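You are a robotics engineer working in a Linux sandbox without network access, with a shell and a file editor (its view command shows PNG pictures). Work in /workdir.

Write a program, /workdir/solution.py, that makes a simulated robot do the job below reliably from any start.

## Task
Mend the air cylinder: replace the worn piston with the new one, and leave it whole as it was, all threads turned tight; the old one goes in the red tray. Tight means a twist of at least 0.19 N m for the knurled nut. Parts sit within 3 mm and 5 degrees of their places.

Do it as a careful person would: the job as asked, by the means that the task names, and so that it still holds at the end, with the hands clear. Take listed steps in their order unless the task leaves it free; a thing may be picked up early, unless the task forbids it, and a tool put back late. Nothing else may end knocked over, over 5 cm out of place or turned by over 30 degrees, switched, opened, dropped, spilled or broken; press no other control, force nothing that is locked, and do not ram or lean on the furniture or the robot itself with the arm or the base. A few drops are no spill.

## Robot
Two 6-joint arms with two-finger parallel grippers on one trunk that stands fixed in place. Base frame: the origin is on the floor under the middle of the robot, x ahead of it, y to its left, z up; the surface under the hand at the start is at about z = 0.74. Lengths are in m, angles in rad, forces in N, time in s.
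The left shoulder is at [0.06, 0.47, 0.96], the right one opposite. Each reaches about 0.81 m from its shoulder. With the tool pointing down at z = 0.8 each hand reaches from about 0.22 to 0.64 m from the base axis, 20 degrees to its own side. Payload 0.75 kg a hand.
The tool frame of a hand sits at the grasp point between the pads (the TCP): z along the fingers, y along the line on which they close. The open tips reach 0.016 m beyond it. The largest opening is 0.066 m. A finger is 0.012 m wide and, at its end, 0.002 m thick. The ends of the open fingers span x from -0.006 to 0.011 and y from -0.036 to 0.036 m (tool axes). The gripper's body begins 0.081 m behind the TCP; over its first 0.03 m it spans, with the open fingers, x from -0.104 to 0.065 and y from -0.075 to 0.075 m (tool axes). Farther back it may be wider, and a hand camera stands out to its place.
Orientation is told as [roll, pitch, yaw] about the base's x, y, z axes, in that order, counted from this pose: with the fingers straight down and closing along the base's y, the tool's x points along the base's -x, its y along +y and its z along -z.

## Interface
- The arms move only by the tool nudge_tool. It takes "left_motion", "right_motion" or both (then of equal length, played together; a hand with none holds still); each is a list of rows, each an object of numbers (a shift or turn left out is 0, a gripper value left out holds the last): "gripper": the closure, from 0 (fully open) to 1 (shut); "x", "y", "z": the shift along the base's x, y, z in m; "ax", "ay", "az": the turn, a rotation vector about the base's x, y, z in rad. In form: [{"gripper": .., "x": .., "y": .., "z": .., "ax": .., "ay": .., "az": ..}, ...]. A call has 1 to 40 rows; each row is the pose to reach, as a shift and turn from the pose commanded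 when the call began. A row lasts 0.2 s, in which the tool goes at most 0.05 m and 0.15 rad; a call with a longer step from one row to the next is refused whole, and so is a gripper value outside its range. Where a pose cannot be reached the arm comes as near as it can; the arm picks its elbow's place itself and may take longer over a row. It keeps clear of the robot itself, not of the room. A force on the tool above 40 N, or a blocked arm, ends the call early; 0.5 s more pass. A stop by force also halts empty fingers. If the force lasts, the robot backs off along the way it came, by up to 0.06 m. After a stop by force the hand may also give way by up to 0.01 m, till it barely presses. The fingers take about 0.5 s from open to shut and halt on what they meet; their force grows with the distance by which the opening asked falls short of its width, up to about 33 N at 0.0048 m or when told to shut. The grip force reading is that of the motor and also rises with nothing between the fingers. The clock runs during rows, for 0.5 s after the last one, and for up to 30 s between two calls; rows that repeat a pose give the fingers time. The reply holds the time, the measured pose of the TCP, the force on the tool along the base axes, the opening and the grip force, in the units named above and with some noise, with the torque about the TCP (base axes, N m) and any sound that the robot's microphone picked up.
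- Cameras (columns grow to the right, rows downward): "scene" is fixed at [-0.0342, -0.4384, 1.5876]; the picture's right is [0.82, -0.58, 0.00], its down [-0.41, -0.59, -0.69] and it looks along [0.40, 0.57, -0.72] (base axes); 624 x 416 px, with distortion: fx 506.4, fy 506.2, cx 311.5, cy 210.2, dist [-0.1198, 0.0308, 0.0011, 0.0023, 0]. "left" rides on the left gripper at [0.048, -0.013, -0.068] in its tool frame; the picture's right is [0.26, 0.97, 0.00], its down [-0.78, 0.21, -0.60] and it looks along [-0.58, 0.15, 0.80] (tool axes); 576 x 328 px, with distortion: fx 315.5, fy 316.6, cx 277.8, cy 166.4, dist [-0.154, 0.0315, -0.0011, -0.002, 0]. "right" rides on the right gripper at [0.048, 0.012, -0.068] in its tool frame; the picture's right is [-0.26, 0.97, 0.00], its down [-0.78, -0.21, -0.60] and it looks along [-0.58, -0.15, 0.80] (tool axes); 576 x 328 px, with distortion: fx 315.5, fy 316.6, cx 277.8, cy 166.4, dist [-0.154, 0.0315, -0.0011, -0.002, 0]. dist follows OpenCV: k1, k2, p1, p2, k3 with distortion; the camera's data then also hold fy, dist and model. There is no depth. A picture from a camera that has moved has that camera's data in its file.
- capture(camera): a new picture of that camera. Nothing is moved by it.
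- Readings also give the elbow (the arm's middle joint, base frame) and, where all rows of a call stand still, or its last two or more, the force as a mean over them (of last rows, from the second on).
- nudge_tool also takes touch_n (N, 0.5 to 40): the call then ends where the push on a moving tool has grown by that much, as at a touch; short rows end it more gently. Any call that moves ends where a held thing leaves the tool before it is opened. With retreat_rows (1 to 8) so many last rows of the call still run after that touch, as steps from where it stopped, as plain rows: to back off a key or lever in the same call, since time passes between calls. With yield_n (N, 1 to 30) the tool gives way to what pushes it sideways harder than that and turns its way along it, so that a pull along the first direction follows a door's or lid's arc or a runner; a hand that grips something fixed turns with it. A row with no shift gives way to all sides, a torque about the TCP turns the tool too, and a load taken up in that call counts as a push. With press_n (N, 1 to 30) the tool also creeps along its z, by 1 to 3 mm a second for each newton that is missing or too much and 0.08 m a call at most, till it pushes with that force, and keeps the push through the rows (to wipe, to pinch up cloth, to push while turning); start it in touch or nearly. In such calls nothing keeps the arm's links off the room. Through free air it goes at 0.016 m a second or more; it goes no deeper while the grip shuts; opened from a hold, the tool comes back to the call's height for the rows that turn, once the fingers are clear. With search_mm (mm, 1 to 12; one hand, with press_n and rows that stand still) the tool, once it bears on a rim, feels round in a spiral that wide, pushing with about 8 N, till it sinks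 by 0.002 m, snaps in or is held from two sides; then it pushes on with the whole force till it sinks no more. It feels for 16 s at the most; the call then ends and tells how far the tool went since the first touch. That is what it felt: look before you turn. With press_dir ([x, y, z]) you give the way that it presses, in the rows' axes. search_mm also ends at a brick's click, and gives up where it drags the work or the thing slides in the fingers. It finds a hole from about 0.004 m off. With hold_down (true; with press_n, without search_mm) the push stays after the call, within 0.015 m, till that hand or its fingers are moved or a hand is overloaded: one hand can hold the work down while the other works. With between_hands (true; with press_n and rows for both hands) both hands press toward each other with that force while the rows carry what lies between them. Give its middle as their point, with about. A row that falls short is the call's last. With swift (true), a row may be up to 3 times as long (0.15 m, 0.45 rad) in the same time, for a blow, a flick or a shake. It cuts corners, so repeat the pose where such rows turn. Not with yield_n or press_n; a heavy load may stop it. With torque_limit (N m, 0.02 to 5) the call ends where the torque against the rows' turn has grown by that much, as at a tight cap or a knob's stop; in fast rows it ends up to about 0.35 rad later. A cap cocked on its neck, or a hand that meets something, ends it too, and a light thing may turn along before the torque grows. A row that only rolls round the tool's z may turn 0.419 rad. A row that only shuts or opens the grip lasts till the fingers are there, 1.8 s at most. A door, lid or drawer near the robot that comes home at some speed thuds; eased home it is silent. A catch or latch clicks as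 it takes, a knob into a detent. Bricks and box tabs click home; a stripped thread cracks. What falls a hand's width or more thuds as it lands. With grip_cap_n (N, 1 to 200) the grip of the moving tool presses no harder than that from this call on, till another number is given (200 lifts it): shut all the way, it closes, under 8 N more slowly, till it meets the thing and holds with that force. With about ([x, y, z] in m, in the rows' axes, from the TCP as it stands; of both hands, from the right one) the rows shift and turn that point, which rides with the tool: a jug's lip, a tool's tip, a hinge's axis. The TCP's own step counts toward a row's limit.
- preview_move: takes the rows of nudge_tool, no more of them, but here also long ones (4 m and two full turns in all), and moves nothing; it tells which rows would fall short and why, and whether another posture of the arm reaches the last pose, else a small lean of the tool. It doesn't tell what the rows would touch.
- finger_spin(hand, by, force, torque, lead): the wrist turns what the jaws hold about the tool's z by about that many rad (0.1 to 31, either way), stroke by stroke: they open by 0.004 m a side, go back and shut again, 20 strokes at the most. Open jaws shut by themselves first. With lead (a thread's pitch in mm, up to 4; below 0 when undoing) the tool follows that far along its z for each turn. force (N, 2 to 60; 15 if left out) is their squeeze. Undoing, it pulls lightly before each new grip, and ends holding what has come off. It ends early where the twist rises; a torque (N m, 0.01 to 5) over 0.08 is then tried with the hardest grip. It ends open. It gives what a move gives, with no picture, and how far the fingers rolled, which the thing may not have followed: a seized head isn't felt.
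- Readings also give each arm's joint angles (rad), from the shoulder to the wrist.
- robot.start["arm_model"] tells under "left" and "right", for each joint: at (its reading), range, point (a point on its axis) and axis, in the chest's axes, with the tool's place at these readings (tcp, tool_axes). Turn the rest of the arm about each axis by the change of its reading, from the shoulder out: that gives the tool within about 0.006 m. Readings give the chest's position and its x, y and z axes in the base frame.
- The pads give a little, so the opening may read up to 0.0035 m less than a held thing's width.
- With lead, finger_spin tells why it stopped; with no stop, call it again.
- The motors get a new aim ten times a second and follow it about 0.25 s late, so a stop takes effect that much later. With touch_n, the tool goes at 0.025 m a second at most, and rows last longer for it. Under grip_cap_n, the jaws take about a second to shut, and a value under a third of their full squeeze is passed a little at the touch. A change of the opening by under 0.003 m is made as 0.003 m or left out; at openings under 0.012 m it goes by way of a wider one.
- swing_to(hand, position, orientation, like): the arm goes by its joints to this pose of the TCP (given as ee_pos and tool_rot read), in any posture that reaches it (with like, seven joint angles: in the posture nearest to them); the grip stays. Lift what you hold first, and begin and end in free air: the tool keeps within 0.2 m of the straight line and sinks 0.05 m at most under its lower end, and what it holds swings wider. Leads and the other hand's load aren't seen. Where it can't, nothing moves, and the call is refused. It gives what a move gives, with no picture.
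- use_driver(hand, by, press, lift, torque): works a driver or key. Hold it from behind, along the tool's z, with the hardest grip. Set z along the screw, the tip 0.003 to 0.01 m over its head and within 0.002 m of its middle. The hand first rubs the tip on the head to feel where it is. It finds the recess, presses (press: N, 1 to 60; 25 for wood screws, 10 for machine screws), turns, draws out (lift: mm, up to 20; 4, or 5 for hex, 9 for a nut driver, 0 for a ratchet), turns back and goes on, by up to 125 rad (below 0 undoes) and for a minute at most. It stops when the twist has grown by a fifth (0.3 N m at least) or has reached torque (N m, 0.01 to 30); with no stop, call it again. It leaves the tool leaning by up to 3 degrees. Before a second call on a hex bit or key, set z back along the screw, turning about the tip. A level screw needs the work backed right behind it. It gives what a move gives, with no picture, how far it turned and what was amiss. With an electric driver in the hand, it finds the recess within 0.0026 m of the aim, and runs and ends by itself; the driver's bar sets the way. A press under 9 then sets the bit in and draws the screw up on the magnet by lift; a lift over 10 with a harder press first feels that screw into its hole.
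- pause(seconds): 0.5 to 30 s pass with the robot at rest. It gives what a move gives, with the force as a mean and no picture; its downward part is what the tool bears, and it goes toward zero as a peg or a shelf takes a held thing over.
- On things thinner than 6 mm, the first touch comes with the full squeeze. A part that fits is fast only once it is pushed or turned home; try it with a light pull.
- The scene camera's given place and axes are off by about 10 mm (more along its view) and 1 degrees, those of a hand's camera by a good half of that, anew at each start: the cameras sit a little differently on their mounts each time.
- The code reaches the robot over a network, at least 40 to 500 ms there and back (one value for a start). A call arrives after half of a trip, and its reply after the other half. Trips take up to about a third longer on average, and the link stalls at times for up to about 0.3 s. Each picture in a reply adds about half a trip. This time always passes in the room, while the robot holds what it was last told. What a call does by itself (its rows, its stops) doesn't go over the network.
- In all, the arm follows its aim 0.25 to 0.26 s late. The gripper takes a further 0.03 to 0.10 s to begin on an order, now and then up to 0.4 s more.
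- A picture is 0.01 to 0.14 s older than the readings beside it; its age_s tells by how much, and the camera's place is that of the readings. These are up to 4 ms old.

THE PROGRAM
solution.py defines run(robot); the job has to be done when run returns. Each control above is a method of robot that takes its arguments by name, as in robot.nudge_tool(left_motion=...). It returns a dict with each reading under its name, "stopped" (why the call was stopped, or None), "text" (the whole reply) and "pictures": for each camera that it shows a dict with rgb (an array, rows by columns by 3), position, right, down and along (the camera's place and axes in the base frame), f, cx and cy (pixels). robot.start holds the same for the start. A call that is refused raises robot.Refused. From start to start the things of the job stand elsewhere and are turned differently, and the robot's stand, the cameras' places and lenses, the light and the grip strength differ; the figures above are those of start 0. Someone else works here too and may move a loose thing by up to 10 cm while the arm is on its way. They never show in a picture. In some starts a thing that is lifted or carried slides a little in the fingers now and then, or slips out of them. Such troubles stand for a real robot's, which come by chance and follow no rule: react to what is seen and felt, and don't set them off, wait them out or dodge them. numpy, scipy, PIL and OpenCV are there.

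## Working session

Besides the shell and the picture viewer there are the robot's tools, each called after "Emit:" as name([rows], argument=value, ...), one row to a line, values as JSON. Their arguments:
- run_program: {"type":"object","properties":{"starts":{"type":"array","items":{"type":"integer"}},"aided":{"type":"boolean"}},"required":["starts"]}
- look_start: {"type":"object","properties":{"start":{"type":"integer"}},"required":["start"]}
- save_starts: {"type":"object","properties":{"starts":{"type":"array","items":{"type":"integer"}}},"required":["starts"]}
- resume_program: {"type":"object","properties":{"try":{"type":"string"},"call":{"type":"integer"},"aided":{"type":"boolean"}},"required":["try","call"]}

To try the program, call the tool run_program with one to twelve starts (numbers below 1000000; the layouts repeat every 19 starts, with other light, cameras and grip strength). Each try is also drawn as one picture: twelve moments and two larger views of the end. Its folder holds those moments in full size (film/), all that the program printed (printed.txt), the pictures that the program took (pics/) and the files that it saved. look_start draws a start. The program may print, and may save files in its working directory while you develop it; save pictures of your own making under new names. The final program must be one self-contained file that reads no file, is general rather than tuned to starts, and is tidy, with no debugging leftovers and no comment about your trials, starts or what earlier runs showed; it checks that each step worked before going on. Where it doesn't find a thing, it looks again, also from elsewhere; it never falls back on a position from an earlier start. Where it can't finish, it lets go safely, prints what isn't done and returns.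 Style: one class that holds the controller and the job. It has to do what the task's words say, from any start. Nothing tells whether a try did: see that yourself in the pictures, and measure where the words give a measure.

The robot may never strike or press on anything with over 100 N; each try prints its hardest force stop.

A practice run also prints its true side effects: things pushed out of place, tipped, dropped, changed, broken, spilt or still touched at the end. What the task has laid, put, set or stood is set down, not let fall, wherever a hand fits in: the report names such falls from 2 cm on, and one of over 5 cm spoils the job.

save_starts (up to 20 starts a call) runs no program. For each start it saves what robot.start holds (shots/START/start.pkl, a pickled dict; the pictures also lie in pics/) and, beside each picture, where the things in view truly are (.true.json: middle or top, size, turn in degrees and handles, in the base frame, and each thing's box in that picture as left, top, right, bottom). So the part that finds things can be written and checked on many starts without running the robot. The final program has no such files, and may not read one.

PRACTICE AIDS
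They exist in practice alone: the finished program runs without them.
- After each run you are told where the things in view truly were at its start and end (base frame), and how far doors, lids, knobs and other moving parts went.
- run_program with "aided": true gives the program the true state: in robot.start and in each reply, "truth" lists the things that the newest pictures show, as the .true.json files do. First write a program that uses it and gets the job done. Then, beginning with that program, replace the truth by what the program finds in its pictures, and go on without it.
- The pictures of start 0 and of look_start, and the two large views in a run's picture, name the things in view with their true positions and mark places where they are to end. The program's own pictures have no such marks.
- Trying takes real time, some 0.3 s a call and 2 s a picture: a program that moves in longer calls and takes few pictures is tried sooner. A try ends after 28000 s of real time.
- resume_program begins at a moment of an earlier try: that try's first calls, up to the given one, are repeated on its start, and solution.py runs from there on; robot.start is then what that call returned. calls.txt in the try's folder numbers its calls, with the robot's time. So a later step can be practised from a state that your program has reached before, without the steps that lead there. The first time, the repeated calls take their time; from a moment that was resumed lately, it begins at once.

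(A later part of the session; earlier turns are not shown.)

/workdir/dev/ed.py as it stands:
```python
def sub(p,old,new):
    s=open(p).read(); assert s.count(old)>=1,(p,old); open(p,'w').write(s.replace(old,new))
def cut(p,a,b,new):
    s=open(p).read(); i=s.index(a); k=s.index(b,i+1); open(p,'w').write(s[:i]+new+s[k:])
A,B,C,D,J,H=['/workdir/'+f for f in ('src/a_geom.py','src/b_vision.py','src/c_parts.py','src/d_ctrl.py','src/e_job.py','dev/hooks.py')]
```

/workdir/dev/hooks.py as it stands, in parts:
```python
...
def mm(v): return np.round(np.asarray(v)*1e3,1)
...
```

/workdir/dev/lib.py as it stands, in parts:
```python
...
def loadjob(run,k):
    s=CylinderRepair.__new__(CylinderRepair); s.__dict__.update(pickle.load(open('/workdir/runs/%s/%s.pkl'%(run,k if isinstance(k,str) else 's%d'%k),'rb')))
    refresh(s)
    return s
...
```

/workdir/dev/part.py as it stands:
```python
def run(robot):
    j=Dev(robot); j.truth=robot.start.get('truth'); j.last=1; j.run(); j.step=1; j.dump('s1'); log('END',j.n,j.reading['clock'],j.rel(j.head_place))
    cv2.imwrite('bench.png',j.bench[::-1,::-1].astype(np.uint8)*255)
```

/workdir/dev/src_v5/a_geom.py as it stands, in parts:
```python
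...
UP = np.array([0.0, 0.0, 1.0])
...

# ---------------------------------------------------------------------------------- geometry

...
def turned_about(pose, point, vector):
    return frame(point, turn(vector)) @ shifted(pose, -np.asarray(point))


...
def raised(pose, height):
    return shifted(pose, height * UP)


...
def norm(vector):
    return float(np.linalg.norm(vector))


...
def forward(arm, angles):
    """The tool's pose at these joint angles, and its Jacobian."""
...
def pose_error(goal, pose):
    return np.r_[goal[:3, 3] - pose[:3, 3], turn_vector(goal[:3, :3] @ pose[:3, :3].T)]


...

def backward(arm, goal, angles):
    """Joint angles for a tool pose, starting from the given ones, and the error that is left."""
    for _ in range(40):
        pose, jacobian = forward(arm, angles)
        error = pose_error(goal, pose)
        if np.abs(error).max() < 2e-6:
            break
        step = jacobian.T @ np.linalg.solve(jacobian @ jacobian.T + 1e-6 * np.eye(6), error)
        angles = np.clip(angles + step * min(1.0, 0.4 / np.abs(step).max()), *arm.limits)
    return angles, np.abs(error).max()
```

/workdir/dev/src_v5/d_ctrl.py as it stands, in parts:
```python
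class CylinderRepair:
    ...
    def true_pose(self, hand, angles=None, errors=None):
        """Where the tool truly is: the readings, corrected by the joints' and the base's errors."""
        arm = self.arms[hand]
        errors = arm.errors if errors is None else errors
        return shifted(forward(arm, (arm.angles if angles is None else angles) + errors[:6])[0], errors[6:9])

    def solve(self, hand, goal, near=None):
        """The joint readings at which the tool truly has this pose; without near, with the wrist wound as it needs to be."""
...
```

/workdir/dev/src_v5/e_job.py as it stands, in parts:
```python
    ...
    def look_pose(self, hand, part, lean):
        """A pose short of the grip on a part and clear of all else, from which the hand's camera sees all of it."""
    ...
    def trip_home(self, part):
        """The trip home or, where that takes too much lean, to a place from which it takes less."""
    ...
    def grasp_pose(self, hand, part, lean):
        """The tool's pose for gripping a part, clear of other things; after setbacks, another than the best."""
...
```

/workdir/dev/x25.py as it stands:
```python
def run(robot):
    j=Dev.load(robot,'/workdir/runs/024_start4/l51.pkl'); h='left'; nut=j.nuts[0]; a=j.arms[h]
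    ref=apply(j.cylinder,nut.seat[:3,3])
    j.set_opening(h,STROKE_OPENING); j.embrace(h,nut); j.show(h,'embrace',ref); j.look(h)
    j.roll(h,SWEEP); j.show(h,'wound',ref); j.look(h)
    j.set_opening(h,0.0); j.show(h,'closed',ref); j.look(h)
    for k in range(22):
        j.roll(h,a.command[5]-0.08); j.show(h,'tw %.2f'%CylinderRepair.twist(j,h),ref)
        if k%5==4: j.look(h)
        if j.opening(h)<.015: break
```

```bash
cd /workdir; cat dev/mock.py; cat > /tmp/k.py <<'E'
exec(open('/workdir/dev/lib.py').read())
s=loadjob('030_start16',5); a=s.arms['right']; print(a.limits, a.zero, a.angles, a.errors)
h='right'
t=s.trip_home(s.head); print(t.lean)
g=s.grasp_pose(h,s.head,t.lean); L=s.look_pose(h,s.head,t.lean)
for z in np.arange(0,.16,.015):
    try: print(round(z,3), s.solve(h,raised(g,z)).round(2))
    except RuntimeError as e: print(z,e)
E
python3 /tmp/k.py
```

```text
exec(open('/workdir/dev/lib.py').read())
import traceback, copy
class Abort(Exception): pass
RUNS={0:'027_start0',1:'027_start1',2:'027_start2',3:'027_start3',4:'027_start4',5:'026_start5',7:'027_start7',10:'027_start10',11:'027_start11',13:'027_start13',15:'027_start15',17:'027_start17',18:'027_start18'}
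for f in sorted(glob.glob('/workdir/runs/03*_start*/s1.pkl')+glob.glob('/workdir/runs/04*_start*/s1.pkl')):
    RUNS[int(f.split('start')[-1].split('/')[0])%19]=f.split('/')[-2]
CAM=loadcap('027_start10',207)
class Mock(CylinderRepair):
    verbose=False
    def setup(s,layout,seed,drops=()):
        s.__dict__.update({k:v for k,v in vars(loadjob(RUNS[layout],1)).items()})
        s.rng=np.random.default_rng(seed); s.clock=0; s.n=0; s.msgs=[]; s.recs=0; s.drops=list(drops); s.picks=0; s.spots=[]
        s.reading={'left_ft_force':[0,0,0],'right_ft_force':[0,0,0],'left_ft_torque':[0,0,0],'right_ft_torque':[0,0,0],'left_opening':.066,'right_opening':.066}
        s.true={id(p):p.pose.copy() for p in s.parts}; s.held={h:None for h in HANDS}; s.fuse=None
        s.reserved=[]
        s.reserve_places()
        return s
    def say(s,*a):
        s.msgs.append(' '.join(str(x) for x in a))
        if s.verbose: print('t=%d'%s.clock,*a)
    def rel(s,p): return mm(p[:3,3]-s.cylinder[:3,3]).round().astype(int).tolist()
    def read_pose(s,h): return forward(s.arms[h],s.arms[h].angles)[0]
    def anchor(s,h): a=s.arms[h]; a.command=s.holding_command(h,a.angles); s.clock+=1.5
    def things(s,but=None):
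        return [('cyl',(BODY,s.cylinder)),('tray',(TRAY,s.tray))]+[(p.name,(p.shapes,s.true[id(p)])) for p in s.parts if p is not but]
    def fall(s,p):
        P=s.true[id(p)]; T=[t for n,t in s.things(p)]
        for k in range(3000):
            st=p.stances[s.rng.choice(len(p.stances),p={4:[.15,.55,.1,.2],1:[1],3:[.6,.4,0]}[len(p.stances)])][0]
            xy=P[:2,3]+s.rng.normal(size=2)*(.03 if p.name=='nut' else .008)*(1+k/100)
            z=TABLE
            if np.abs(xy-s.cylinder[:2,3]).max()<.045 and p.name=='nut': z=s.cylinder[2,3]
            if p.name!='nut' and apart(P,s.cylinder)<.005: s.true[id(p)]=s.cylinder@p.seat; return
            yaw=s.rng.uniform(0,6.3) if p is not s.head else bearing(P[:3,0])+s.rng.normal()*.15
            Q=resting(p,np.r_[xy,z],turn(yaw*UP)@turn((0,st,0)))
            if gaps(apply(Q,p.outline)+.001*UP,T).min()>0 and gaps(apply(Q,[p.contact*UP]),T).min()>.007 and s.inland[cell_of(np.r_[xy,0])]>.012: s.true[id(p)]=Q; return
    def settle(s,p):
        P=s.true[id(p)]
        if s.height_on_seat(p,P)<np.inf: s.true[id(p)]=raised(s.cylinder@p.seat,THREAD if p.name=='nut' else 0); return
        t=np.arccos(np.clip(P[2,2],-1,1))
        st=(0 if t<.6 else np.pi if t>2.4 else np.pi/2) if p.name=='nut' else 0 if t<.75 else 1.865
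        ax=np.cross(UP,P[:3,2]); R=turn((st-t)*ax/max(norm(ax),1e-9))@P[:3,:3]
        low=apply(P,p.outline)[:,2].min()
        if low>TABLE+.012: s.say('!! released high',p.name,mm(low-TABLE))
        at=apply(P,p.contact*UP) if p.name=='nut' or st else P[:3,3]
        s.true[id(p)]=resting(p,np.r_[at[:2],TABLE+TRAY_FLOOR*(apart(P,s.tray)<.05)],R)
    def send(s,h,commands,opening=None,**o):
        a=s.arms[h]; a.parked=False; s.n+=1; s.clock+=.8+.2*len(commands)+.6*(opening is not None); stopped=False
        if s.clock>3500: raise Abort('clock')
        if len(commands)+(opening is not None)>40: s.say('!! too many rows')
        if opening is not None:
            if opening>0:
                if s.held[h]:
                    p=s.held[h][0]; s.held[h]=None; s.settle(p); s.fuse=None
                s.reading[h+'_opening']=min(opening,.066)
            elif not s.held[h]:
                tool=s.true_pose(h); s.reading[h+'_opening']=0
                for p in s.parts:
                    c=apply(inverse(tool)@s.true[id(p)],p.contact*UP)
                    if p.width>s.reading[h+'_opening'] and abs(c[1])<.01 and abs(c[0]-.003)<.012 and -.02<c[2]<.018:
                        s.reading[h+'_opening']=p.width
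                        if not (p.name=='nut' and s.height_on_seat(p,s.true[id(p)])<np.inf): s.held[h]=(p,inverse(tool)@s.true[id(p)])
        if a.part and not s.held[h] and s.reading[h+'_opening']>0: s.true[id(a.part)]=a.part.pose.copy(); s.held[h]=(a.part,a.grip.copy())
        if not a.part and s.held[h] and s.held[h][0].name=='nut' and s.height_on_seat(s.held[h][0])<.009: p=s.held[h][0]; s.held[h]=None; s.settle(p)
        worst={}
        for k,c in enumerate(commands):
            way=pose_error(forward(a,c)[0],forward(a,a.command)[0])
            if norm(way[:3])>.05 or (norm(way[3:])>.15 and np.abs(c-a.command)[:5].max()>.03): s.say('!! long row',way)
            q=c-(s.holding_command(h,c)-c); fr=FRICTION+FRICTION_BY_MOMENT*s.moment(h,forward(a,q)[0],a.load); q=np.clip(a.angles,q-fr,q+fr)
            if meets_platform(shifted(forward(a,q)[0],(.008,0,0))): s.say('!! platform',h,s.where()); stopped=True; break
            a.angles=q; a.command=c; tool=s.true_pose(h)
            if s.held[h]: s.true[id(s.held[h][0])]=tool@s.held[h][1]
            if tool[2,3]<.95 and (k%2==0 or k==len(commands)-1):
                pts=apply(tool,hand_points(s.reading[h+'_opening']+.002)); but=s.held[h][0] if s.held[h] else None
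                for n,t in s.things(but):
                    if norm(t[1][:2,3]-tool[:2,3])<.3:
                        worst[n]=min(worst.get(n,1),gaps(pts,[t]).min())
                        if but and apart(s.true[id(but)],s.cylinder@but.seat)>.006: worst['load-'+n]=min(worst.get('load-'+n,1),gaps(apply(s.true[id(but)],but.outline),[t]).min()+.002)
                worst['table']=min(worst.get('table',1),pts[:,2].min()-TABLE+.002)
            if s.fuse is not None and s.held[h]:
                s.fuse-=1
                if s.fuse<0:
                    p=s.held[h][0]; at=s.rel(s.true[id(p)]); s.held[h]=None; s.fall(p); s.fuse=None; s.reading[h+'_opening']=0; stopped=True
                    s.say('-- slip',p.name,at,'->',s.rel(s.true[id(p)]),round(np.degrees(np.arccos(np.clip(s.true[id(p)][2,2],-1,1))))); break
        for n,g in worst.items():
            if g<-.002: s.say('!! touch',h,n,mm(g),s.where())
        if a.part: a.part.pose=s.true_pose(h)@a.grip
        if stopped: s.anchor(h)
        if a.part and not s.holds(h,a.part):
            part,a.part,a.load=a.part,None,0.; s.note_fall(part); raise RuntimeError('the %s slipped'%part.name)
        return not stopped
    def where(s): return ' '.join(f.name for f in traceback.extract_stack() if f.filename=='<string>' and f.name not in('follow','move','attempt','persist','bring','cross'))[-60:]
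    def look(s,c): s.clock+=.6; return Record(camera=c,pose=s.camera_pose(c) if c in HANDS else None)
    def overview(s): return [s.look('scene')]+[s.look(h) for h in HANDS if s.arms[h].parked]
    def sees(s,v,p):
        if v.camera=='scene': return s.rng.random()<.5
        w=copy.copy(CAM); w.free=np.ones_like(CAM.free); add_fingers(w,s.mount(v.camera),s.opening(v.camera)); B=inverse(v.pose)
        E=visible_edges(w,p.shapes[p.sunk*(s.height_on_seat(p,s.true[id(p)])<1):],B@s.true[id(p)],[(sh,B@P) for n,(sh,P) in s.things(p)])
        return len(E)>(36 if p.name=='nut' else 45) and apply(B@s.true[id(p)],E[:,:3])[:,2].min()>0
    def sight_cylinder(s,v,search=False): return True
    def fit_near(s,v,p):
        if p.name=='nut' and s.height_on_seat(p,s.true[id(p)])<np.inf and s.height_on_seat(p)<np.inf: s.true[id(p)]=p.pose.copy()
        ok=norm(s.true[id(p)][:2,3]-p.pose[:2,3])<.025 and s.sees(v,p)
        if not ok: s.say('  not near',p.name,s.rel(p.pose),'seen' if s.sees(v,p) else 'unseen')
        return s.true[id(p)].copy() if ok else None
    def scan(s,v,p,wrong=(),stances=3): return s.true[id(p)].copy() if s.sees(v,p) else None
    def watch(s): s.clock+=3
    def find_tray(s,views): s.clock+=1
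    def measure_grip(s,h): s.clock+=1; return s.look(h)
    def twist(s,h): return .31
    def pick(s,h,p,lean):
        s.picks+=1
        s.fuse=None
        if s.picks in s.drops: s.fuse=int(s.rng.integers(2,55))
        s.say('pick',p.name,h,'lean %.2f'%lean,s.rel(p.pose),round(np.degrees(np.arccos(np.clip(p.pose[2,2],-1,1))))); super().pick(h,p,lean)
    def set_down(s,h,place,yaw): s.spots.append((s.arms[h].part.shapes,place)); s.say('   down',s.rel(place),'swing %.1f'%wrap(yaw-s.outward(h,place[:3,3]))); super().set_down(h,place,yaw)
    def recover(s):
        s.recs+=1; s.say('-- recover' if 'slipped' in str(sys.exc_info()[1]) else '!! recover',sys.exc_info()[1],' '.join(f.name for f in traceback.extract_tb(sys.exc_info()[2]))[-70:])
        if s.recs>14: raise Abort('recs')
        super().recover()
    def go(s,first=1,last=7):
        try:
            for n,f in s.steps()[first:last]: f()
            return 'ok'
        except (RuntimeError,Abort) as e: return 'FAIL %s'%e
def trial(layout,seed,drops=(),verbose=False,last=7):
    s=Mock.__new__(Mock).setup(layout,seed,drops); s.verbose=verbose; t=time.time(); r=s.go(1,last)
    print('== layout',layout,'seed',seed,'drops',drops,r,'clock %d'%s.clock,'picks',s.picks,'cpu %.0f'%(time.time()-t),flush=True)
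    return s,r
if sys.argv[0].endswith('mock.py'):
    for l in map(int,sys.argv[1:]): trial(l,0,verbose=True)
[[-3.0543 -1.8151  0.23   -3.0543 -1.8326 -3.0543]
 [ 3.0543  1.2217  3.1067  3.0543  2.1991  3.0543]] [0.9544 0.51   1.0214 0.0018 1.6268 0.95  ] [ 0.9143  0.3996  1.5332 -0.0193  0.7846  0.0861] [-0.0131  0.0058  0.0062  0.0226  0.0186 -0.0854 -0.0063 -0.0281  0.0045  0.     -0.     -0.0001 -0.0016 -0.0012 -0.0009]
0.5450000000000006
0.0 [ 0.74  0.32  2.46 -0.06 -0.21  0.11]
0.015 [ 0.74  0.26  2.46 -0.07 -0.16  0.12]
0.03 [ 0.74  0.2   2.46 -0.11 -0.1   0.16]
0.045 [ 0.74  0.15  2.46 -0.41 -0.04  0.46]
0.06 [ 0.74  0.09  2.45  0.13  0.03 -0.08]
0.075 [0.74 0.04 2.44 0.04 0.09 0.01]
0.09 [ 0.74 -0.01  2.42  0.02  0.15  0.03]
0.105 [ 0.74 -0.05  2.41  0.01  0.21  0.04]
0.12 [ 0.74 -0.1   2.39  0.    0.27  0.05]
0.135 [ 0.74 -0.13  2.37 -0.    0.34  0.06]
0.15 [ 0.74 -0.17  2.34 -0.01  0.4   0.06]
```

```bash
cd /workdir; cat > /tmp/e.py <<'E'
exec(open('/workdir/dev/ed.py').read())
cut(A,'def backward(','# -------','''def backward(arm, goal, angles):
    """Joint angles for a tool pose, starting from the given ones, and the error that is left.

    Where the wrist is nearly straight, the tool may tilt a little, so that the forearm need not spin round.
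    """
    for _ in range(40):
        pose, jacobian = forward(arm, angles)
        error, slack = pose_error(goal, pose), 0.1 * max(1 - (angles[4] / 0.3) ** 2, 0)
        weighted, spring = jacobian.T * (100, 100, 100, 1, 1, 1), np.diag((0, 0, 0, slack ** 2, 0, 0))
        step = np.linalg.solve(weighted @ jacobian + spring + 1e-6 * np.eye(6), weighted @ error - spring @ angles)
        if np.abs(step).max() < 4e-6:
            break
        angles = np.clip(angles + step * min(1.0, 0.4 / np.abs(step).max()), *arm.limits)
    return angles, max(norm(error[:3]), norm(error[3:]) - 0.7 * slack)


''')
E
python3 /tmp/e.py; cat >> /tmp/k.py <<'E'
for sw in (0.05,0.1,0.2):
  q=None; print(sw)
  for z in np.arange(0,.16,.02):
    G=turned_about(raised(g,z),g[:3,3],sw*UP)
    try: q=s.solve(h,G,q); print(round(z,3), q.round(2), mm(pose_error(G,s.true_pose(h,q))))
    except RuntimeError as e: print(z,e)
E
python3 /tmp/k.py; ls runs/030_start16/*.pkl | tr '\n' ' '; ls dev
```

```text
[[-3.0543 -1.8151  0.23   -3.0543 -1.8326 -3.0543]
 [ 3.0543  1.2217  3.1067  3.0543  2.1991  3.0543]] [0.9544 0.51   1.0214 0.0018 1.6268 0.95  ] [ 0.9143  0.3996  1.5332 -0.0193  0.7846  0.0861] [-0.0131  0.0058  0.0062  0.0226  0.0186 -0.0854 -0.0063 -0.0281  0.0045  0.     -0.     -0.0001 -0.0016 -0.0012 -0.0009]
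0.5450000000000006
0.0 [ 0.74  0.32  2.46 -0.06 -0.21  0.11]
0.015 [ 0.74  0.26  2.46 -0.07 -0.16  0.12]
0.03 [ 0.74  0.2   2.46 -0.11 -0.1   0.16]
0.045 [ 0.74  0.15  2.46 -0.41 -0.04  0.46]
0.06 [ 0.74  0.09  2.45  0.13  0.03 -0.08]
0.075 [0.74 0.04 2.44 0.04 0.09 0.01]
0.09 [ 0.74 -0.01  2.42  0.02  0.15  0.03]
0.105 [ 0.74 -0.05  2.41  0.01  0.21  0.04]
0.12 [ 0.74 -0.1   2.39  0.    0.27  0.05]
0.135 [ 0.74 -0.13  2.37 -0.    0.34  0.06]
0.15 [ 0.74 -0.17  2.34 -0.01  0.4   0.06]
0.05
0.0 [ 0.72  0.32  2.46 -0.24 -0.22  0.23] [ 0. -0.  0. -0. -0. -0.]
0.02 [ 0.72  0.24  2.46 -0.38 -0.14  0.37] [ 0. -0.  0. -0. -0. -0.]
0.04 [ 0.72  0.17  2.46 -0.91 -0.07  0.9 ] [ 0. -0.  0.  0.  0.  0.]
0.06 [ 0.72  0.09  2.45 -2.42 -0.08  2.41] [-0.  0.  0. -0.  0. -0.]
0.08 [ 0.72  0.03  2.43 -2.84 -0.16  2.83] [ 0. -0. -0.  0.  0.  0.]
0.1 [ 0.72 -0.04  2.41 -2.96 -0.24  2.96] [-0.  0. -0.  0.  0.  0.]
0.12 [ 0.72 -0.09  2.39 -3.02 -0.32  3.01] [ 0.  0. -0. -0. -0. -0.]
0.14 [ 0.72 -0.15  2.36 -3.05 -0.4   3.05] [ 0. -0.  0. -0.  0. -0.]
0.1
0.0 [ 0.7   0.32  2.46 -0.43 -0.22  0.35] [ 0.  0. -0.  0.  0.  0.]
0.02 [ 0.7   0.24  2.46 -0.65 -0.15  0.57] [-0.  0. -0.  0.  0.  0.]
0.04 [ 0.7   0.17  2.45 -1.23 -0.1   1.16] [ 0.  0.  0.  0. -0.  0.]
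0.06 [ 0.7   0.09  2.45 -2.16 -0.11  2.1 ] [0. 0. 0. 0. 0. 0.]
0.08 [ 0.7   0.03  2.43 -2.63 -0.17  2.56] [-0.  0.  0.  0.  0.  0.]
0.1 [ 0.7  -0.04  2.41 -2.81 -0.25  2.75] [-0.  0. -0.  0.  0.  0.]
0.12 [ 0.7  -0.09  2.38 -2.9  -0.33  2.84] [-0.  0. -0.  0.  0.  0.]
0.14 [ 0.7  -0.14  2.35 -2.95 -0.41  2.9 ] [ 0. -0. -0. -0.  0. -0.]
0.2
0.0 [ 0.66  0.33  2.45  2.38  0.21 -2.59] [-0.  0. -0.  0.  0.  0.]
0.02 [ 0.66  0.25  2.45  2.09  0.16 -2.29] [-0.  0. -0.  0.  0.  0.]
0.04 [ 0.66  0.17  2.45  1.63  0.13 -1.82] [ 0.  0.  0. -0.  0.  0.]
0.06 [ 0.66  0.1   2.44  1.13  0.15 -1.31] [ 0.  0.  0. -0.  0.  0.]
0.08 [ 0.66  0.03  2.42  0.77  0.19 -0.95] [-0.  0.  0.  0.  0.  0.]
0.1 [ 0.66 -0.03  2.4   0.56  0.26 -0.73] [-0.  0.  0.  0.  0.  0.]
0.12 [ 0.66 -0.09  2.38  0.43  0.33 -0.6 ] [-0.  0.  0.  0.  0.  0.]
0.14 [ 0.66 -0.14  2.35  0.35  0.4  -0.51] [-0.  0.  0.  0.  0.  0.]
runs/030_start16/l105.pkl runs/030_start16/l109.pkl runs/030_start16/l155.pkl runs/030_start16/l163.pkl runs/030_start16/l217.pkl runs/030_start16/l222.pkl runs/030_start16/l266.pkl runs/030_start16/l274.pkl runs/030_start16/l289.pkl runs/030_start16/l297.pkl runs/030_start16/l317.pkl runs/030_start16/l322.pkl runs/030_start16/l344.pkl runs/030_start16/l357.pkl runs/030_start16/l374.pkl runs/030_start16/l392.pkl runs/030_start16/l413.pkl runs/030_start16/l433.pkl runs/030_start16/l441.pkl runs/030_start16/l481.pkl runs/030_start16/l489.pkl runs/030_start16/l536.pkl runs/030_start16/l540.pkl runs/030_start16/l580.pkl runs/030_start16/l588.pkl runs/030_start16/l62.pkl runs/030_start16/l631.pkl runs/030_start16/l635.pkl runs/030_start16/l682.pkl runs/030_start16/l717.pkl runs/030_start16/l752.pkl runs/030_start16/l786.pkl runs/030_start16/l800.pkl runs/030_start16/l802.pkl runs/030_start16/l817.pkl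 runs/030_start16/l835.pkl runs/030_start16/s0.pkl runs/030_start16/s1.pkl runs/030_start16/s2.pkl runs/030_start16/s3.pkl runs/030_start16/s4.pkl runs/030_start16/s5.pkl runs/030_start16/s6.pkl runs/030_start16/s7.pkl an1.py
an10.py
an11.py
an12.py
an13.py
an2.py
an3.py
an4.py
an5.py
an6.py
an7.py
an8.py
an9.py
body.pkl
build.sh
crop.py
e10.py
e11.py
e12.py
e13.py
e14.py
e2.py
e3.py
e4.py
e5.py
e6.py
e7.py
e8.py
e9.py
ed.py
full.py
hooks.py
hull.py
kin.py
lib.py
map.py
mock.py
mont.py
moved.py
part.py
src_v0
src_v1
src_v2
src_v3
src_v4
src_v5
t1.py
t2.py
t3.py
t4.py
t5.py
t_fing.py
t_geo.py
t_geo2.py
t_geo3.py
t_nut.py
t_scan.py
tight.py
vis.py
x25.py
x30.py
x31.pyTraceback (most recent call last):
  File "/tmp/e.py", line 2, in <module>
    cut(A,'def backward(','# -------','''def backward(arm, goal, angles):
    ~~~^^^^^^^^^^^^^^^^^^^^^^^^^^^^^^^^^^^^^^^^^^^^^^^^^^^^^^^^^^^^^^^^^^
        """Joint angles for a tool pose, starting from the given ones, and the error that is left.
        ^^^^^^^^^^^^^^^^^^^^^^^^^^^^^^^^^^^^^^^^^^^^^^^^^^^^^^^^^^^^^^^^^^^^^^^^^^^^^^^^^^^^^^^^^^
    ...<13 lines>...
    
    
    ''')
    ^^^^
  File "<string>", line 4, in cut
ValueError: substring not found
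```

```bash
cd /workdir; tail -c 300 src/a_geom.py; head -3 src/b_vision.py; sed -i "s/cut(A,'def backward(','# -------',/cut(A,'def backward(','    return angles, np.abs(error).max()',/" /tmp/e.py; grep -c "def backward" src/b_vision.py src/a_geom.py
```

```text
e_error(goal, pose)
        if np.abs(error).max() < 2e-6:
            break
        step = jacobian.T @ np.linalg.solve(jacobian @ jacobian.T + 1e-6 * np.eye(6), error)
        angles = np.clip(angles + step * min(1.0, 0.4 / np.abs(step).max()), *arm.limits)
    return angles, np.abs(error).max()


# ---------------------------------------------------------------------------------- shapes

src/b_vision.py:0
src/a_geom.py:1
```

```bash
cd /workdir; python3 /tmp/e.py; python3 - <<'E'
exec(open('/workdir/dev/ed.py').read())
sub(A,'''0.7 * slack)


    return angles, np.abs(error).max()
''','''0.7 * slack)
''')
E
tail -18 src/a_geom.py; python3 /tmp/k.py | tail -39; cat dev/x31.py
```

```text
    return steps[1:]


def backward(arm, goal, angles):
    """Joint angles for a tool pose, starting from the given ones, and the error that is left.

    Where the wrist is nearly straight, the tool may tilt a little, so that the forearm need not spin round.
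    """
    for _ in range(40):
        pose, jacobian = forward(arm, angles)
        error, slack = pose_error(goal, pose), 0.1 * max(1 - (angles[4] / 0.3) ** 2, 0)
        weighted, spring = jacobian.T * (100, 100, 100, 1, 1, 1), np.diag((0, 0, 0, slack ** 2, 0, 0))
        step = np.linalg.solve(weighted @ jacobian + spring + 1e-6 * np.eye(6), weighted @ error - spring @ angles)
        if np.abs(step).max() < 4e-6:
            break
        angles = np.clip(angles + step * min(1.0, 0.4 / np.abs(step).max()), *arm.limits)
    return angles, max(norm(error[:3]), norm(error[3:]) - 0.7 * slack)

0.5450000000000006
0.0 [ 0.74  0.32  2.46 -0.05 -0.21  0.1 ]
0.015 [ 0.74  0.26  2.46 -0.05 -0.16  0.1 ]
0.03 [ 0.74  0.2   2.46 -0.05 -0.1   0.1 ]
0.045 [ 0.74  0.15  2.46 -0.03 -0.04  0.08]
0.06 [ 0.74  0.09  2.45 -0.01  0.03  0.06]
0.075 [0.74 0.04 2.44 0.   0.09 0.05]
0.09 [ 0.74 -0.01  2.42  0.01  0.15  0.04]
0.105 [ 0.74 -0.05  2.41  0.01  0.21  0.05]
0.12 [ 0.74 -0.1   2.39  0.    0.27  0.05]
0.135 [ 0.74 -0.13  2.37 -0.    0.34  0.06]
0.15 [ 0.74 -0.17  2.34 -0.01  0.4   0.06]
0.05
0.0 [ 0.72  0.32  2.46 -0.21 -0.22  0.2 ] [ 0.  -0.   0.   2.1  3.1  2.2]
0.02 [ 0.73  0.24  2.46 -0.21 -0.14  0.21] [ 0.2 -0.1  0.1  7.1 10.5  7.5]
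0.04 [ 0.74  0.17  2.46 -0.11 -0.06  0.12] [ 0.3 -0.3  0.1 15.8 17.8 14.4]
0.06 [ 0.74  0.09  2.45  0.08  0.03 -0.07] [ 0.2 -0.3 -0.1 19.  12.6 13.5]
0.08 [ 0.73  0.03  2.43  0.17  0.12 -0.17] [ 0.1 -0.1 -0.1  9.6  4.8  6.2]
0.1 [ 0.72 -0.04  2.41  0.16  0.2  -0.16] [ 0.  -0.  -0.   2.1  1.1  1.4]
0.12 [ 0.72 -0.09  2.39  0.12  0.28 -0.13] [ 0. -0. -0.  0.  0.  0.]
0.14 [ 0.72 -0.15  2.36  0.09  0.36 -0.1 ] [ 0. -0. -0. -0.  0. -0.]
0.1
0.0 [ 0.7   0.32  2.46 -0.37 -0.22  0.3 ] [ 0.1 -0.1  0.1  2.4  5.7  3.5]
0.02 [ 0.71  0.24  2.47 -0.38 -0.16  0.33] [ 0.3 -0.2  0.2  7.5 19.2 11.7]
0.04 [ 0.74  0.17  2.46 -0.22 -0.07  0.19] [ 0.5 -0.5  0.3 22.8 35.6 25.2]
0.06 [ 0.73  0.09  2.44  0.24  0.06 -0.28] [ 0.3 -0.5 -0.3 35.8 13.7 20.7]
0.08 [ 0.71  0.03  2.43  0.34  0.14 -0.4 ] [ 0.1 -0.2 -0.2 15.5  3.8  8. ]
0.1 [ 0.7  -0.04  2.41  0.31  0.21 -0.37] [ 0.  -0.  -0.   2.9  0.9  1.6]
0.12 [ 0.7  -0.09  2.38  0.24  0.29 -0.3 ] [ 0.  0. -0.  0.  0.  0.]
0.14 [ 0.7  -0.14  2.35  0.19  0.37 -0.24] [ 0.  0. -0. -0.  0. -0.]
0.2
0.0 [ 0.66  0.33  2.45 -0.7  -0.25  0.5 ] [ 0.1 -0.   0.1  0.3  7.3  3.7]
0.02 [ 0.67  0.25  2.46 -0.79 -0.2   0.6 ] [ 0.4 -0.1  0.5 -1.4 24.8 11.6]
0.04 a pose is out of the right arm's reach
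0.06 [ 0.68  0.1   2.42  0.78  0.15 -0.95] [-0.  -0.3 -0.7 33.5 -8.3  8. ]
0.08 [ 0.66  0.03  2.42  0.68  0.2  -0.86] [ 0.  -0.1 -0.2 11.2 -1.6  3.2]
0.1 [ 0.66 -0.03  2.4   0.55  0.26 -0.73] [ 0.  -0.  -0.   0.7  0.   0.2]
0.12 [ 0.66 -0.09  2.38  0.43  0.33 -0.6 ] [-0.  0. -0.  0.  0.  0.]
0.14 [ 0.66 -0.14  2.35  0.35  0.4  -0.51] [-0.  0. -0.  0.  0.  0.]
import re
def run(robot):
    j=Dev(robot); out=[]
    rng=np.random.default_rng(int(abs(robot.start['left_ee_pos'][1]*1e4+robot.start['right_ee_pos'][1]*1e7)))
    for h in HANDS: j.anchor(h); j.park(h); j.anchor(h)
    for k in range(260):
        h=HANDS[k%2]; arm=j.arms[h]; side=1 if h=='left' else -1
        origin=forward(arm,arm.command)[0]
        y=side*rng.uniform(-.12,.42); z=rng.choice([.76,.76,.8,.86,.92,1.0]); 
        out_=j.outward(h,np.array([.25,y,z]))
        yaw=out_+rng.uniform(-2.8,2.8); lean=rng.choice([0,rng.uniform(0,.9)]); ld=rng.uniform(-1.6,1.6)
        poses=[turned_about(tool_pose((x,y,z),yaw),np.array([x,y,z]),lean*np.cross(heading(ld),UP)) for x in np.linspace(.38,.08,40)]
        rows=[dict(zip(("x","y","z","ax","ay","az"),pose_error(p,origin).tolist())) for p in poses]
        try: t=robot.preview_move(**{h+'_motion':rows})['text']
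        except robot.Refused as e: t='REF '+str(e)
        out.append((h,np.array(poses),t))
    pickle.dump((out,j.arms),open('probe.pkl','wb'))
```

```bash
cd /workdir; grep -l "Dev.load" dev/*.py; grep -h -A4 "Dev.load" dev/x25.py dev/part.py | head -20; head -3 runs/030_start16/calls.txt; sed -n 343,346p runs/030_start16/calls.txt | cut -c1-150
```

```text
dev/e10.py
dev/e11.py
dev/e12.py
dev/e13.py
dev/e14.py
dev/e4.py
dev/e5.py
dev/e6.py
dev/e7.py
dev/x25.py
    j=Dev.load(robot,'/workdir/runs/024_start4/l51.pkl'); h='left'; nut=j.nuts[0]; a=j.arms[h]
    ref=apply(j.cylinder,nut.seat[:3,3])
    j.set_opening(h,STROKE_OPENING); j.embrace(h,nut); j.show(h,'embrace',ref); j.look(h)
    j.roll(h,SWEEP); j.show(h,'wound',ref); j.look(h)
    j.set_opening(h,0.0); j.show(h,'closed',ref); j.look(h)
1 0.9 s swing_to
2 1.3 s capture
3 2.7 s swing_to
343 876.1 s nudge_tool
344 876.5 s capture
345 878.0 s swing_to
346 882.1 s nudge_tool
```

```bash
cd /workdir; for s in 9 1; do echo "--- $s"; grep -n -B5 -A4 "^!! #.*\(blocked\|force\|left the tool\)" runs/030_start$s/dev.log | cut -c1-230 | head -64; done
```

```text
--- 9
227-  #543 grip nut 0.77 48 7 contact [2.9 0.  4.3] axis [-0.018  0.   ] at [  97.3 -120.   -66.6] err [-0.6 -2.   1.9] tilt 0.9/0 F [-0.7, -0.3, -0.9]
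228-  #547 grip nut 0.81 50 7 contact [3.  0.  4.3] axis [-0.018  0.001] at [ 38.5 -38.1  31.8] err [-0.5 -1.1  1.3] tilt 0.2/1 F [1.7, 1.5, 1.0]
229-  #547 sight right True 0.79 96 -0.6 -0.1 1.6 0.6 -1.9 -0.2
230-  pass_rim 0.014 0.007500000000000001
231-  #549 r rim 5 part [ 0.2 -0.5  8.3] pos 0.2 -0.4 1.8 | tilt 0.01 q7 0.04 | lag 0 1 12 2 -13 -3 | F -2.2 -2.9 4.9 Mz -0.06 | open 0.0234 33.0
232:!! #551 t=1197.2 nudge_tool | stopped in row 8 (right hand): the arm was blocked (hand on something outside); the commanded pose is now the measured one
233-  #552 r stroke 2.9 h=7.5 pos -14.8 4.1 36.8 | tilt 0.05 q7 -2.41 | lag 2 0 0 1 0 -2 | F 1.9 1.1 0.6 Mz -0.04 | open 0.031 0.3
234-!! RECOVER the right wrist was held up | persist attempt run_on stroke stroke
235-  #559 sight right True 0.82 94 -0.7 0.0 0.3 0.9 -1.7 1.3
236- #559 near nut [(0.36, 22), (0.92, 56), (0.92, 56), (0.9, 55), (0.9, 55)] [ 37.8 -38.5   7.2] err [-0.2 -0.5 -0.3] tilt 0.1/0
237- #559 located nut right lean 0.00 home
238:!! #563 t=1217.9 nudge_tool | stopped in row 7 (right hand): the held thing left the tool; the commanded pose is now the measured one
239-  #564 r stroke -2.9 h=7.2 pos -14.9 15.4 26.5 | tilt 0.01 q7 0.89 | lag 0 0 0 0 -1 -1 | F -0.3 0.0 -1.4 Mz 0.0 | open 0.0 25.6
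240-!! RECOVER the fingers came off a nut | persist attempt pick unscrew stroke stroke
241-  #571 sight right True 0.78 97 -0.1 0.8 0.7 -3.8 -0.6 -1.6
242- #571 near nut [(0.34, 21), (0.9, 55), (0.92, 56), (0.92, 56), (0.9, 55)] [ 37.7 -38.4   7.7] err [-0.3 -0.4  0.2] tilt 0.0/0
--- 1
25-  #96 r rise 0.015 pos -0.4 -0.0 12.3 | tilt 0.00 q7 -2.90 | lag 0 -6 -4 -2 5 1 | F 0.6 1.4 -1.6 Mz 0.02 | open 0.0236 32.5
26-  #97 r rise 0.030 pos 0.4 0.1 29.7 | tilt 0.00 q7 -2.90 | lag 0 -3 -2 0 3 -2 | F 0.3 0.2 -0.5 Mz -0.03 | open 0.0236 33.2
27-  #98 grip nut 0.65 40 13 contact [ 0.2 -0.2  7.4] axis [-0.017 -0.012] at [-37.4 -37.8  50. ] err [0.4 0.2 0.5] tilt 1.1/0 F [0.3, 0.2, -0.5]
28- #100 scan scene new piston [(0.87, 209)] [-92.  215.  -98.9] err [-2.8  1.4 -0.4] tilt 0.4/0
29- #100 set_down nut [ -25.1 -140.3  -98. ]
30:!! #104 t=250.8 nudge_tool | heard: thud / stopped in row 6 (right hand): the held thing left the tool; the commanded pose is now the measured one
31-!! RECOVER the nut slipped out of the fingers | persist attempt put_aside set_down set_down travel cross move follow follow send
32- #110 near nut [(0.0, 0), (0.0, 0), (0.0, 0), (0.0, 0)] None NONE err [-40.3 -34.2   0.5] tilt 0.0/180
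33- #110 scan right nut [] None 
34- #114 scan right nut [] [  14.9 -108.9  -98. ] err [-1.1 -1.9  0.5] tilt 0.0/180
--
37- #119 located nut right lean 0.00 [  16.5 -105.6  -81.4]
38-  #122 r rise 0.032 pos -1.0 -1.3 29.9 | tilt 0.74 q7 -2.11 | lag 0 -3 -4 -5 4 3 | F -0.1 0.3 -1.1 Mz -0.01 | open 0.0232 32.6
39-  #123 grip nut 0.59 44 13 contact [ 4.4 -0.3 13.9] axis [ 0.687 -0.005] at [  15.7 -105.2  -51.3] err [ 0.7  1.7 -0.8] tilt 179.2/180 F [-0.1, 0.3, -1.1]
40- #125 scan scene new piston [(0.91, 220)] [-91.9 214.3 -98.3] err [-2.8  0.5  0.2] tilt 0.2/0
41- #125 set_down nut [  -5.1 -140.3  -98. ]
42:!! #128 t=304.9 nudge_tool | heard: thud / stopped in row 5 (right hand): the held thing left the tool; the commanded pose is now the measured one
43-!! RECOVER the nut slipped out of the fingers | persist attempt put_aside set_down set_down travel cross roll send
44- #135 near nut [(0.0, 0), (0.0, 0), (0.0, 0), (0.0, 0)] None NONE err [-84.7   0.9  -3.5] tilt 0.0/90
45- #135 scan right nut [] None 
46- #140 scan right nut [] [  99.9 -110.3  -98. ] err [-0.1  0.7 -3.5] tilt 0.0/90
--
296-  #706 grip nut 0.66 41 13 contact [ 3.9 -0.   6.7] axis [-0.117  0.   ] at [ -25.4 -139.6  -70.3] err [ 1.6  0.4 -0.8] tilt 0.4/2 F [1.5, 0.3, -1.3]
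297-  #710 grip nut 0.74 45 13 contact [4.  0.  6.3] axis [-0.114 -0.006] at [38.2 37.9 36.8] err [0.1 0.7 0.3] tilt 1.5/2 F [-4.5, -4.2, -0.9]
298-  #710 sight right False 0.60 31 0.6 0.2 -0.2 -0.1 -0.0 -1.2
299-  pass_rim 0.014 0.007500000000000001
300-  #712 r rim 4 part [0.2 0.2 8.2] pos 0.2 0.1 1.7 | tilt 0.12 q7 -0.05 | lag 0 9 -7 0 4 1 | F 0.3 0.7 1.4 Mz 0.0 | open 0.0232 32.9
301:!! #716 t=1626.9 nudge_tool | stopped in row 6 (right hand): the force on the tool passed its limit at 45 N (the readings are from after the stop); the commanded pose is now the measured one
302-  #717 r stroke 2.9 h=7.5 pos -5.4 -2.0 26.5 | tilt 0.09 q7 -2.76 | lag 0 -2 2 -3 -9 -4 | F -2.9 -2.3 -0.3 Mz 0.0 | open 0.0331 0.1
303-!! RECOVER the right arm was held up | persist attempt run_on stroke stroke embrace move follow follow
304-  #725 sight right False 0.92 24 0.3 -0.7 -0.0 1.0 -0.0 -3.0
305- #725 near nut [(0.31, 19), (0.92, 56), (0.92, 56), (0.92, 56), (0.92, 56)] [37.9 38.2  7.1] err [-0.1  0.2 -0.4] tilt 0.2/0
```

```bash
cd /workdir; sed -n 242,275p runs/030_start9/dev.log | cut -c1-200; ls runs/030_start9/caps | grep png | sed -n '/0547/,/0600/p' | tr '\n' ' '; sed -n 548,566p runs/030_start9/calls.txt | tr '\n' ';'
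```

```text
 #571 near nut [(0.34, 21), (0.9, 55), (0.92, 56), (0.92, 56), (0.9, 55)] [ 37.7 -38.4   7.7] err [-0.3 -0.4  0.2] tilt 0.0/0
 #571 located nut right lean 0.00 home
  #575 r stroke -2.9 h=7.5 pos 1.0 -0.1 26.7 | tilt 0.00 q7 -2.90 | lag 1 5 -1 1 5 -4 | F 2.3 2.8 -0.3 Mz 0.02 | open 0.0231 33.5
  #576 r rise 0.015 pos -1.2 -0.8 14.7 | tilt 0.00 q7 -2.90 | lag 0 3 -14 0 7 2 | F 0.6 -0.4 -0.8 Mz 0.01 | open 0.0231 32.7
  #577 r rise 0.030 pos -0.8 -0.5 28.5 | tilt 0.00 q7 -2.90 | lag 0 -1 -10 -1 6 1 | F 1.8 2.0 1.1 Mz -0.04 | open 0.0231 32.9
  #578 grip nut 0.75 46 7 contact [-1.3 -0.   6.2] axis [-0.024 -0.003] at [ 35.8 -40.2  52.2] err [-0.5 -0.3  1.7] tilt 1.6/0 F [1.8, 2.0, 1.1]
  #583 grip nut 0.79 48 7 contact [-1.4 -0.   6.4] axis [-0.04  -0.006] at [ 37.7 -39.1  31.2] err [-1.1 -1.   0.7] tilt 0.9/1 F [0.6, 0.5, -1.0]
  #583 sight right True 0.77 98 -0.2 0.4 1.1 -3.7 0.4 -0.9
  pass_rim 0.014 0.007500000000000001
  #585 r rim 5 part [ 0.  -1.   8.8] pos 0.1 -1.0 2.3 | tilt 0.04 q7 0.04 | lag 2 5 6 0 -10 2 | F -0.1 -1.0 6.8 Mz 0.05 | open 0.0231 32.6
  #590 r stroke 2.9 h=6.3 pos 0.7 -0.1 26.4 | tilt 0.01 q7 2.89 | lag 1 11 5 0 -6 10 | F 0.2 -1.1 6.5 Mz 0.02 | open 0.0238 32.9
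  #594 r stroke 2.9 h=5.2 pos 0.3 0.6 25.1 | tilt 0.01 q7 2.89 | lag 0 8 -3 0 6 13 | F 2.8 2.7 1.0 Mz 0.05 | open 0.0238 33.0
  #598 r stroke 2.9 h=4.0 pos 0.5 0.2 23.0 | tilt 0.00 q7 2.89 | lag 0 3 3 0 1 9 | F 1.9 1.1 -0.1 Mz 0.01 | open 0.0238 33.0
  #602 r stroke 2.9 h=2.9 pos 0.3 -0.6 23.9 | tilt 0.00 q7 2.89 | lag 1 6 2 0 -3 10 | F -1.6 -1.2 4.1 Mz 0.02 | open 0.0238 33.2
  #606 r stroke 2.9 h=1.7 pos -0.0 -0.5 20.9 | tilt 0.00 q7 2.89 | lag 1 0 1 -1 0 11 | F -0.7 -1.1 -1.7 Mz 0.05 | open 0.0238 32.3
  #610 r stroke 2.9 h=0.6 pos -0.1 -0.9 24.2 | tilt 0.00 q7 2.89 | lag 1 9 -3 -1 0 12 | F -0.5 -0.9 0.5 Mz 0.06 | open 0.0234 33.4
  #616 sight right True 0.78 94 -0.2 0.6 0.7 -2.6 -0.1 -1.2
 #616 near nut [(0.87, 53), (0.85, 52), (0.85, 52), (0.87, 53), (0.3, 18)] [ 37.6 -38.6   0.6] err [-0.4 -0.6  0.1] tilt 0.1/0
 #616 located nut right lean 0.00 [ 37.5 -38.5   0.6]
== #616 t=1335.8 tightening the nuts cpu 76
  #620 sight right True 0.85 378 -0.1 0.3 0.7 -5.3 -3.2 -3.7
 #620 near nut [(0.94, 58), (0.94, 58), (0.95, 59), (0.32, 20), (0.34, 21)] [-38.7 -38.    1.5] err [-0.7 -0.1  1. ] tilt 0.1/0
 #620 located nut right lean 0.00 [-38.7 -37.8   0.7]
  #624 r stroke -1.0 h=1.5 pos -0.8 1.4 23.1 | tilt 0.00 q7 -0.99 | lag -3 2 3 1 -1 -8 | F 0.8 1.2 0.2 Mz 0.0 | open 0.0238 33.1
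  #640 r stroke -1.0 h=1.4 pos -0.8 1.5 24.0 | tilt 0.00 q7 -0.99 | lag -3 3 3 0 -1 -6 | F -1.5 -1.0 0.0 Mz 0.01 | open 0.0238 32.8
  #654 r stroke -1.0 h=1.4 pos -0.3 -0.2 24.1 | tilt 0.00 q7 -1.00 | lag 0 5 1 1 -3 -4 | F -1.8 -1.9 -0.1 Mz 0.01 | open 0.0238 32.8
 tightened 0 0.13 4.6
    -0.93:0.06/0.06 -0.85:0.03/0.02 -0.76:0.04/0.04 -0.57:0.04/0.02 -0.37:0.06/0.05 -0.17:0.05/0.02 0.03:0.06/0.04 0.23:0.02/-0.01 0.43:0.06/0.04 0.63:0.06/0.03 0.84:0.00/-0.02 1.03:0.03/0.01 -0.81:0.
  #664 sight right False 0.97 31 0.4 0.2 0.3 -0.3 -0.3 1.2
 #664 near nut [(0.9, 56), (0.9, 56), (0.9, 56), (0.9, 56), (0.26, 16)] [38.8 37.4  1. ] err [ 0.8 -0.7  0.5] tilt 0.2/0
 #664 located nut right lean 0.10 [38.7 37.8  1.4]
  #668 r stroke -1.0 h=1.0 pos -0.6 -0.8 26.3 | tilt 0.09 q7 -1.00 | lag 0 2 9 -1 -9 -3 | F -1.5 -1.0 2.2 Mz 0.0 | open 0.0241 33.7
  #687 r stroke -1.0 h=1.0 pos -0.7 0.1 26.5 | tilt 0.10 q7 -1.00 | lag 0 -1 12 -2 -8 -2 | F -2.9 -3.9 0.6 Mz 0.01 | open 0.0241 33.1
 tightened 1 0.13 3.36
0547_right.png 0559_right.png 0571_right.png 0578_right.png 0583_right.png 0616_right.png 0620_right.png 0664_right.png 0701_right.png 0738_right.png 0770_right.png 0783_right.png 0797_right.png 0811_right.png 548 1190.1 s nudge_tool;549 1192.3 s nudge_tool;550 1194.7 s nudge_tool;551 1197.2 s nudge_tool;552 1198.5 s swing_to;553 1199.3 s swing_to;554 1200.3 s nudge_tool;555 1202.7 s nudge_tool;556 1203.5 s swing_to;557 1205.4 s nudge_tool;558 1207.2 s nudge_tool;559 1207.3 s capture;560 1209.5 s nudge_tool;561 1211.7 s nudge_tool;562 1215.4 s nudge_tool;563 1217.9 s nudge_tool;564 1218.6 s swing_to;565 1219.4 s swing_to;566 1220.4 s nudge_tool;
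```

```bash
cd /workdir; grep -h " stroke " runs/030_start*/dev.log | python3 -c "
import sys,re,numpy as np
R=[]
for l in sys.stdin:
    m=re.search(r'stroke (\S+) h=(\S+) pos (\S+) (\S+) (\S+) \| tilt (\S+) q7 (\S+)',l)
    if m: R.append([float(x) for x in m.groups()])
R=np.array(R); d=np.hypot(R[:,2],R[:,3]); print(len(R),np.percentile(d,[50,90,99]).round(1)); print(R[np.argsort(-d)[:12]])
"
```

```text
774 [0.7 1.3 2.8]
[[-2.90e+00  7.20e+00 -1.49e+01  1.54e+01  2.65e+01  1.00e-02  8.90e-01]
 [-2.90e+00  6.80e+00 -1.63e+01 -1.26e+01  2.77e+01  2.00e-02 -2.09e+00]
 [ 2.90e+00  7.50e+00  1.24e+01 -1.47e+01  2.62e+01  1.20e-01  2.89e+00]
 [ 2.90e+00  7.50e+00 -1.48e+01  4.10e+00  3.68e+01  5.00e-02 -2.41e+00]
 [ 2.90e+00  7.50e+00 -5.40e+00 -2.00e+00  2.65e+01  9.00e-02 -2.76e+00]
 [-2.90e+00  7.50e+00  3.70e+00 -3.00e-01  2.92e+01  1.20e-01 -2.89e+00]
 [-1.00e+00  0.00e+00 -2.30e+00 -2.70e+00  2.76e+01  1.80e-01 -9.90e-01]
 [-2.90e+00  7.50e+00 -2.40e+00 -1.60e+00  2.80e+01  1.70e-01 -2.89e+00]
 [-2.90e+00  7.50e+00 -1.20e+00 -2.50e+00  2.90e+01  1.70e-01 -2.90e+00]
 [-1.00e+00  0.00e+00 -1.20e+00 -2.50e+00  2.17e+01  1.60e-01 -1.00e+00]
 [-1.00e+00  2.00e-01 -2.20e+00 -1.50e+00  2.73e+01  1.80e-01 -1.00e+00]
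 [-1.00e+00  2.00e-01 -2.40e+00 -8.00e-01  2.78e+01  1.80e-01 -1.00e+00]]
```

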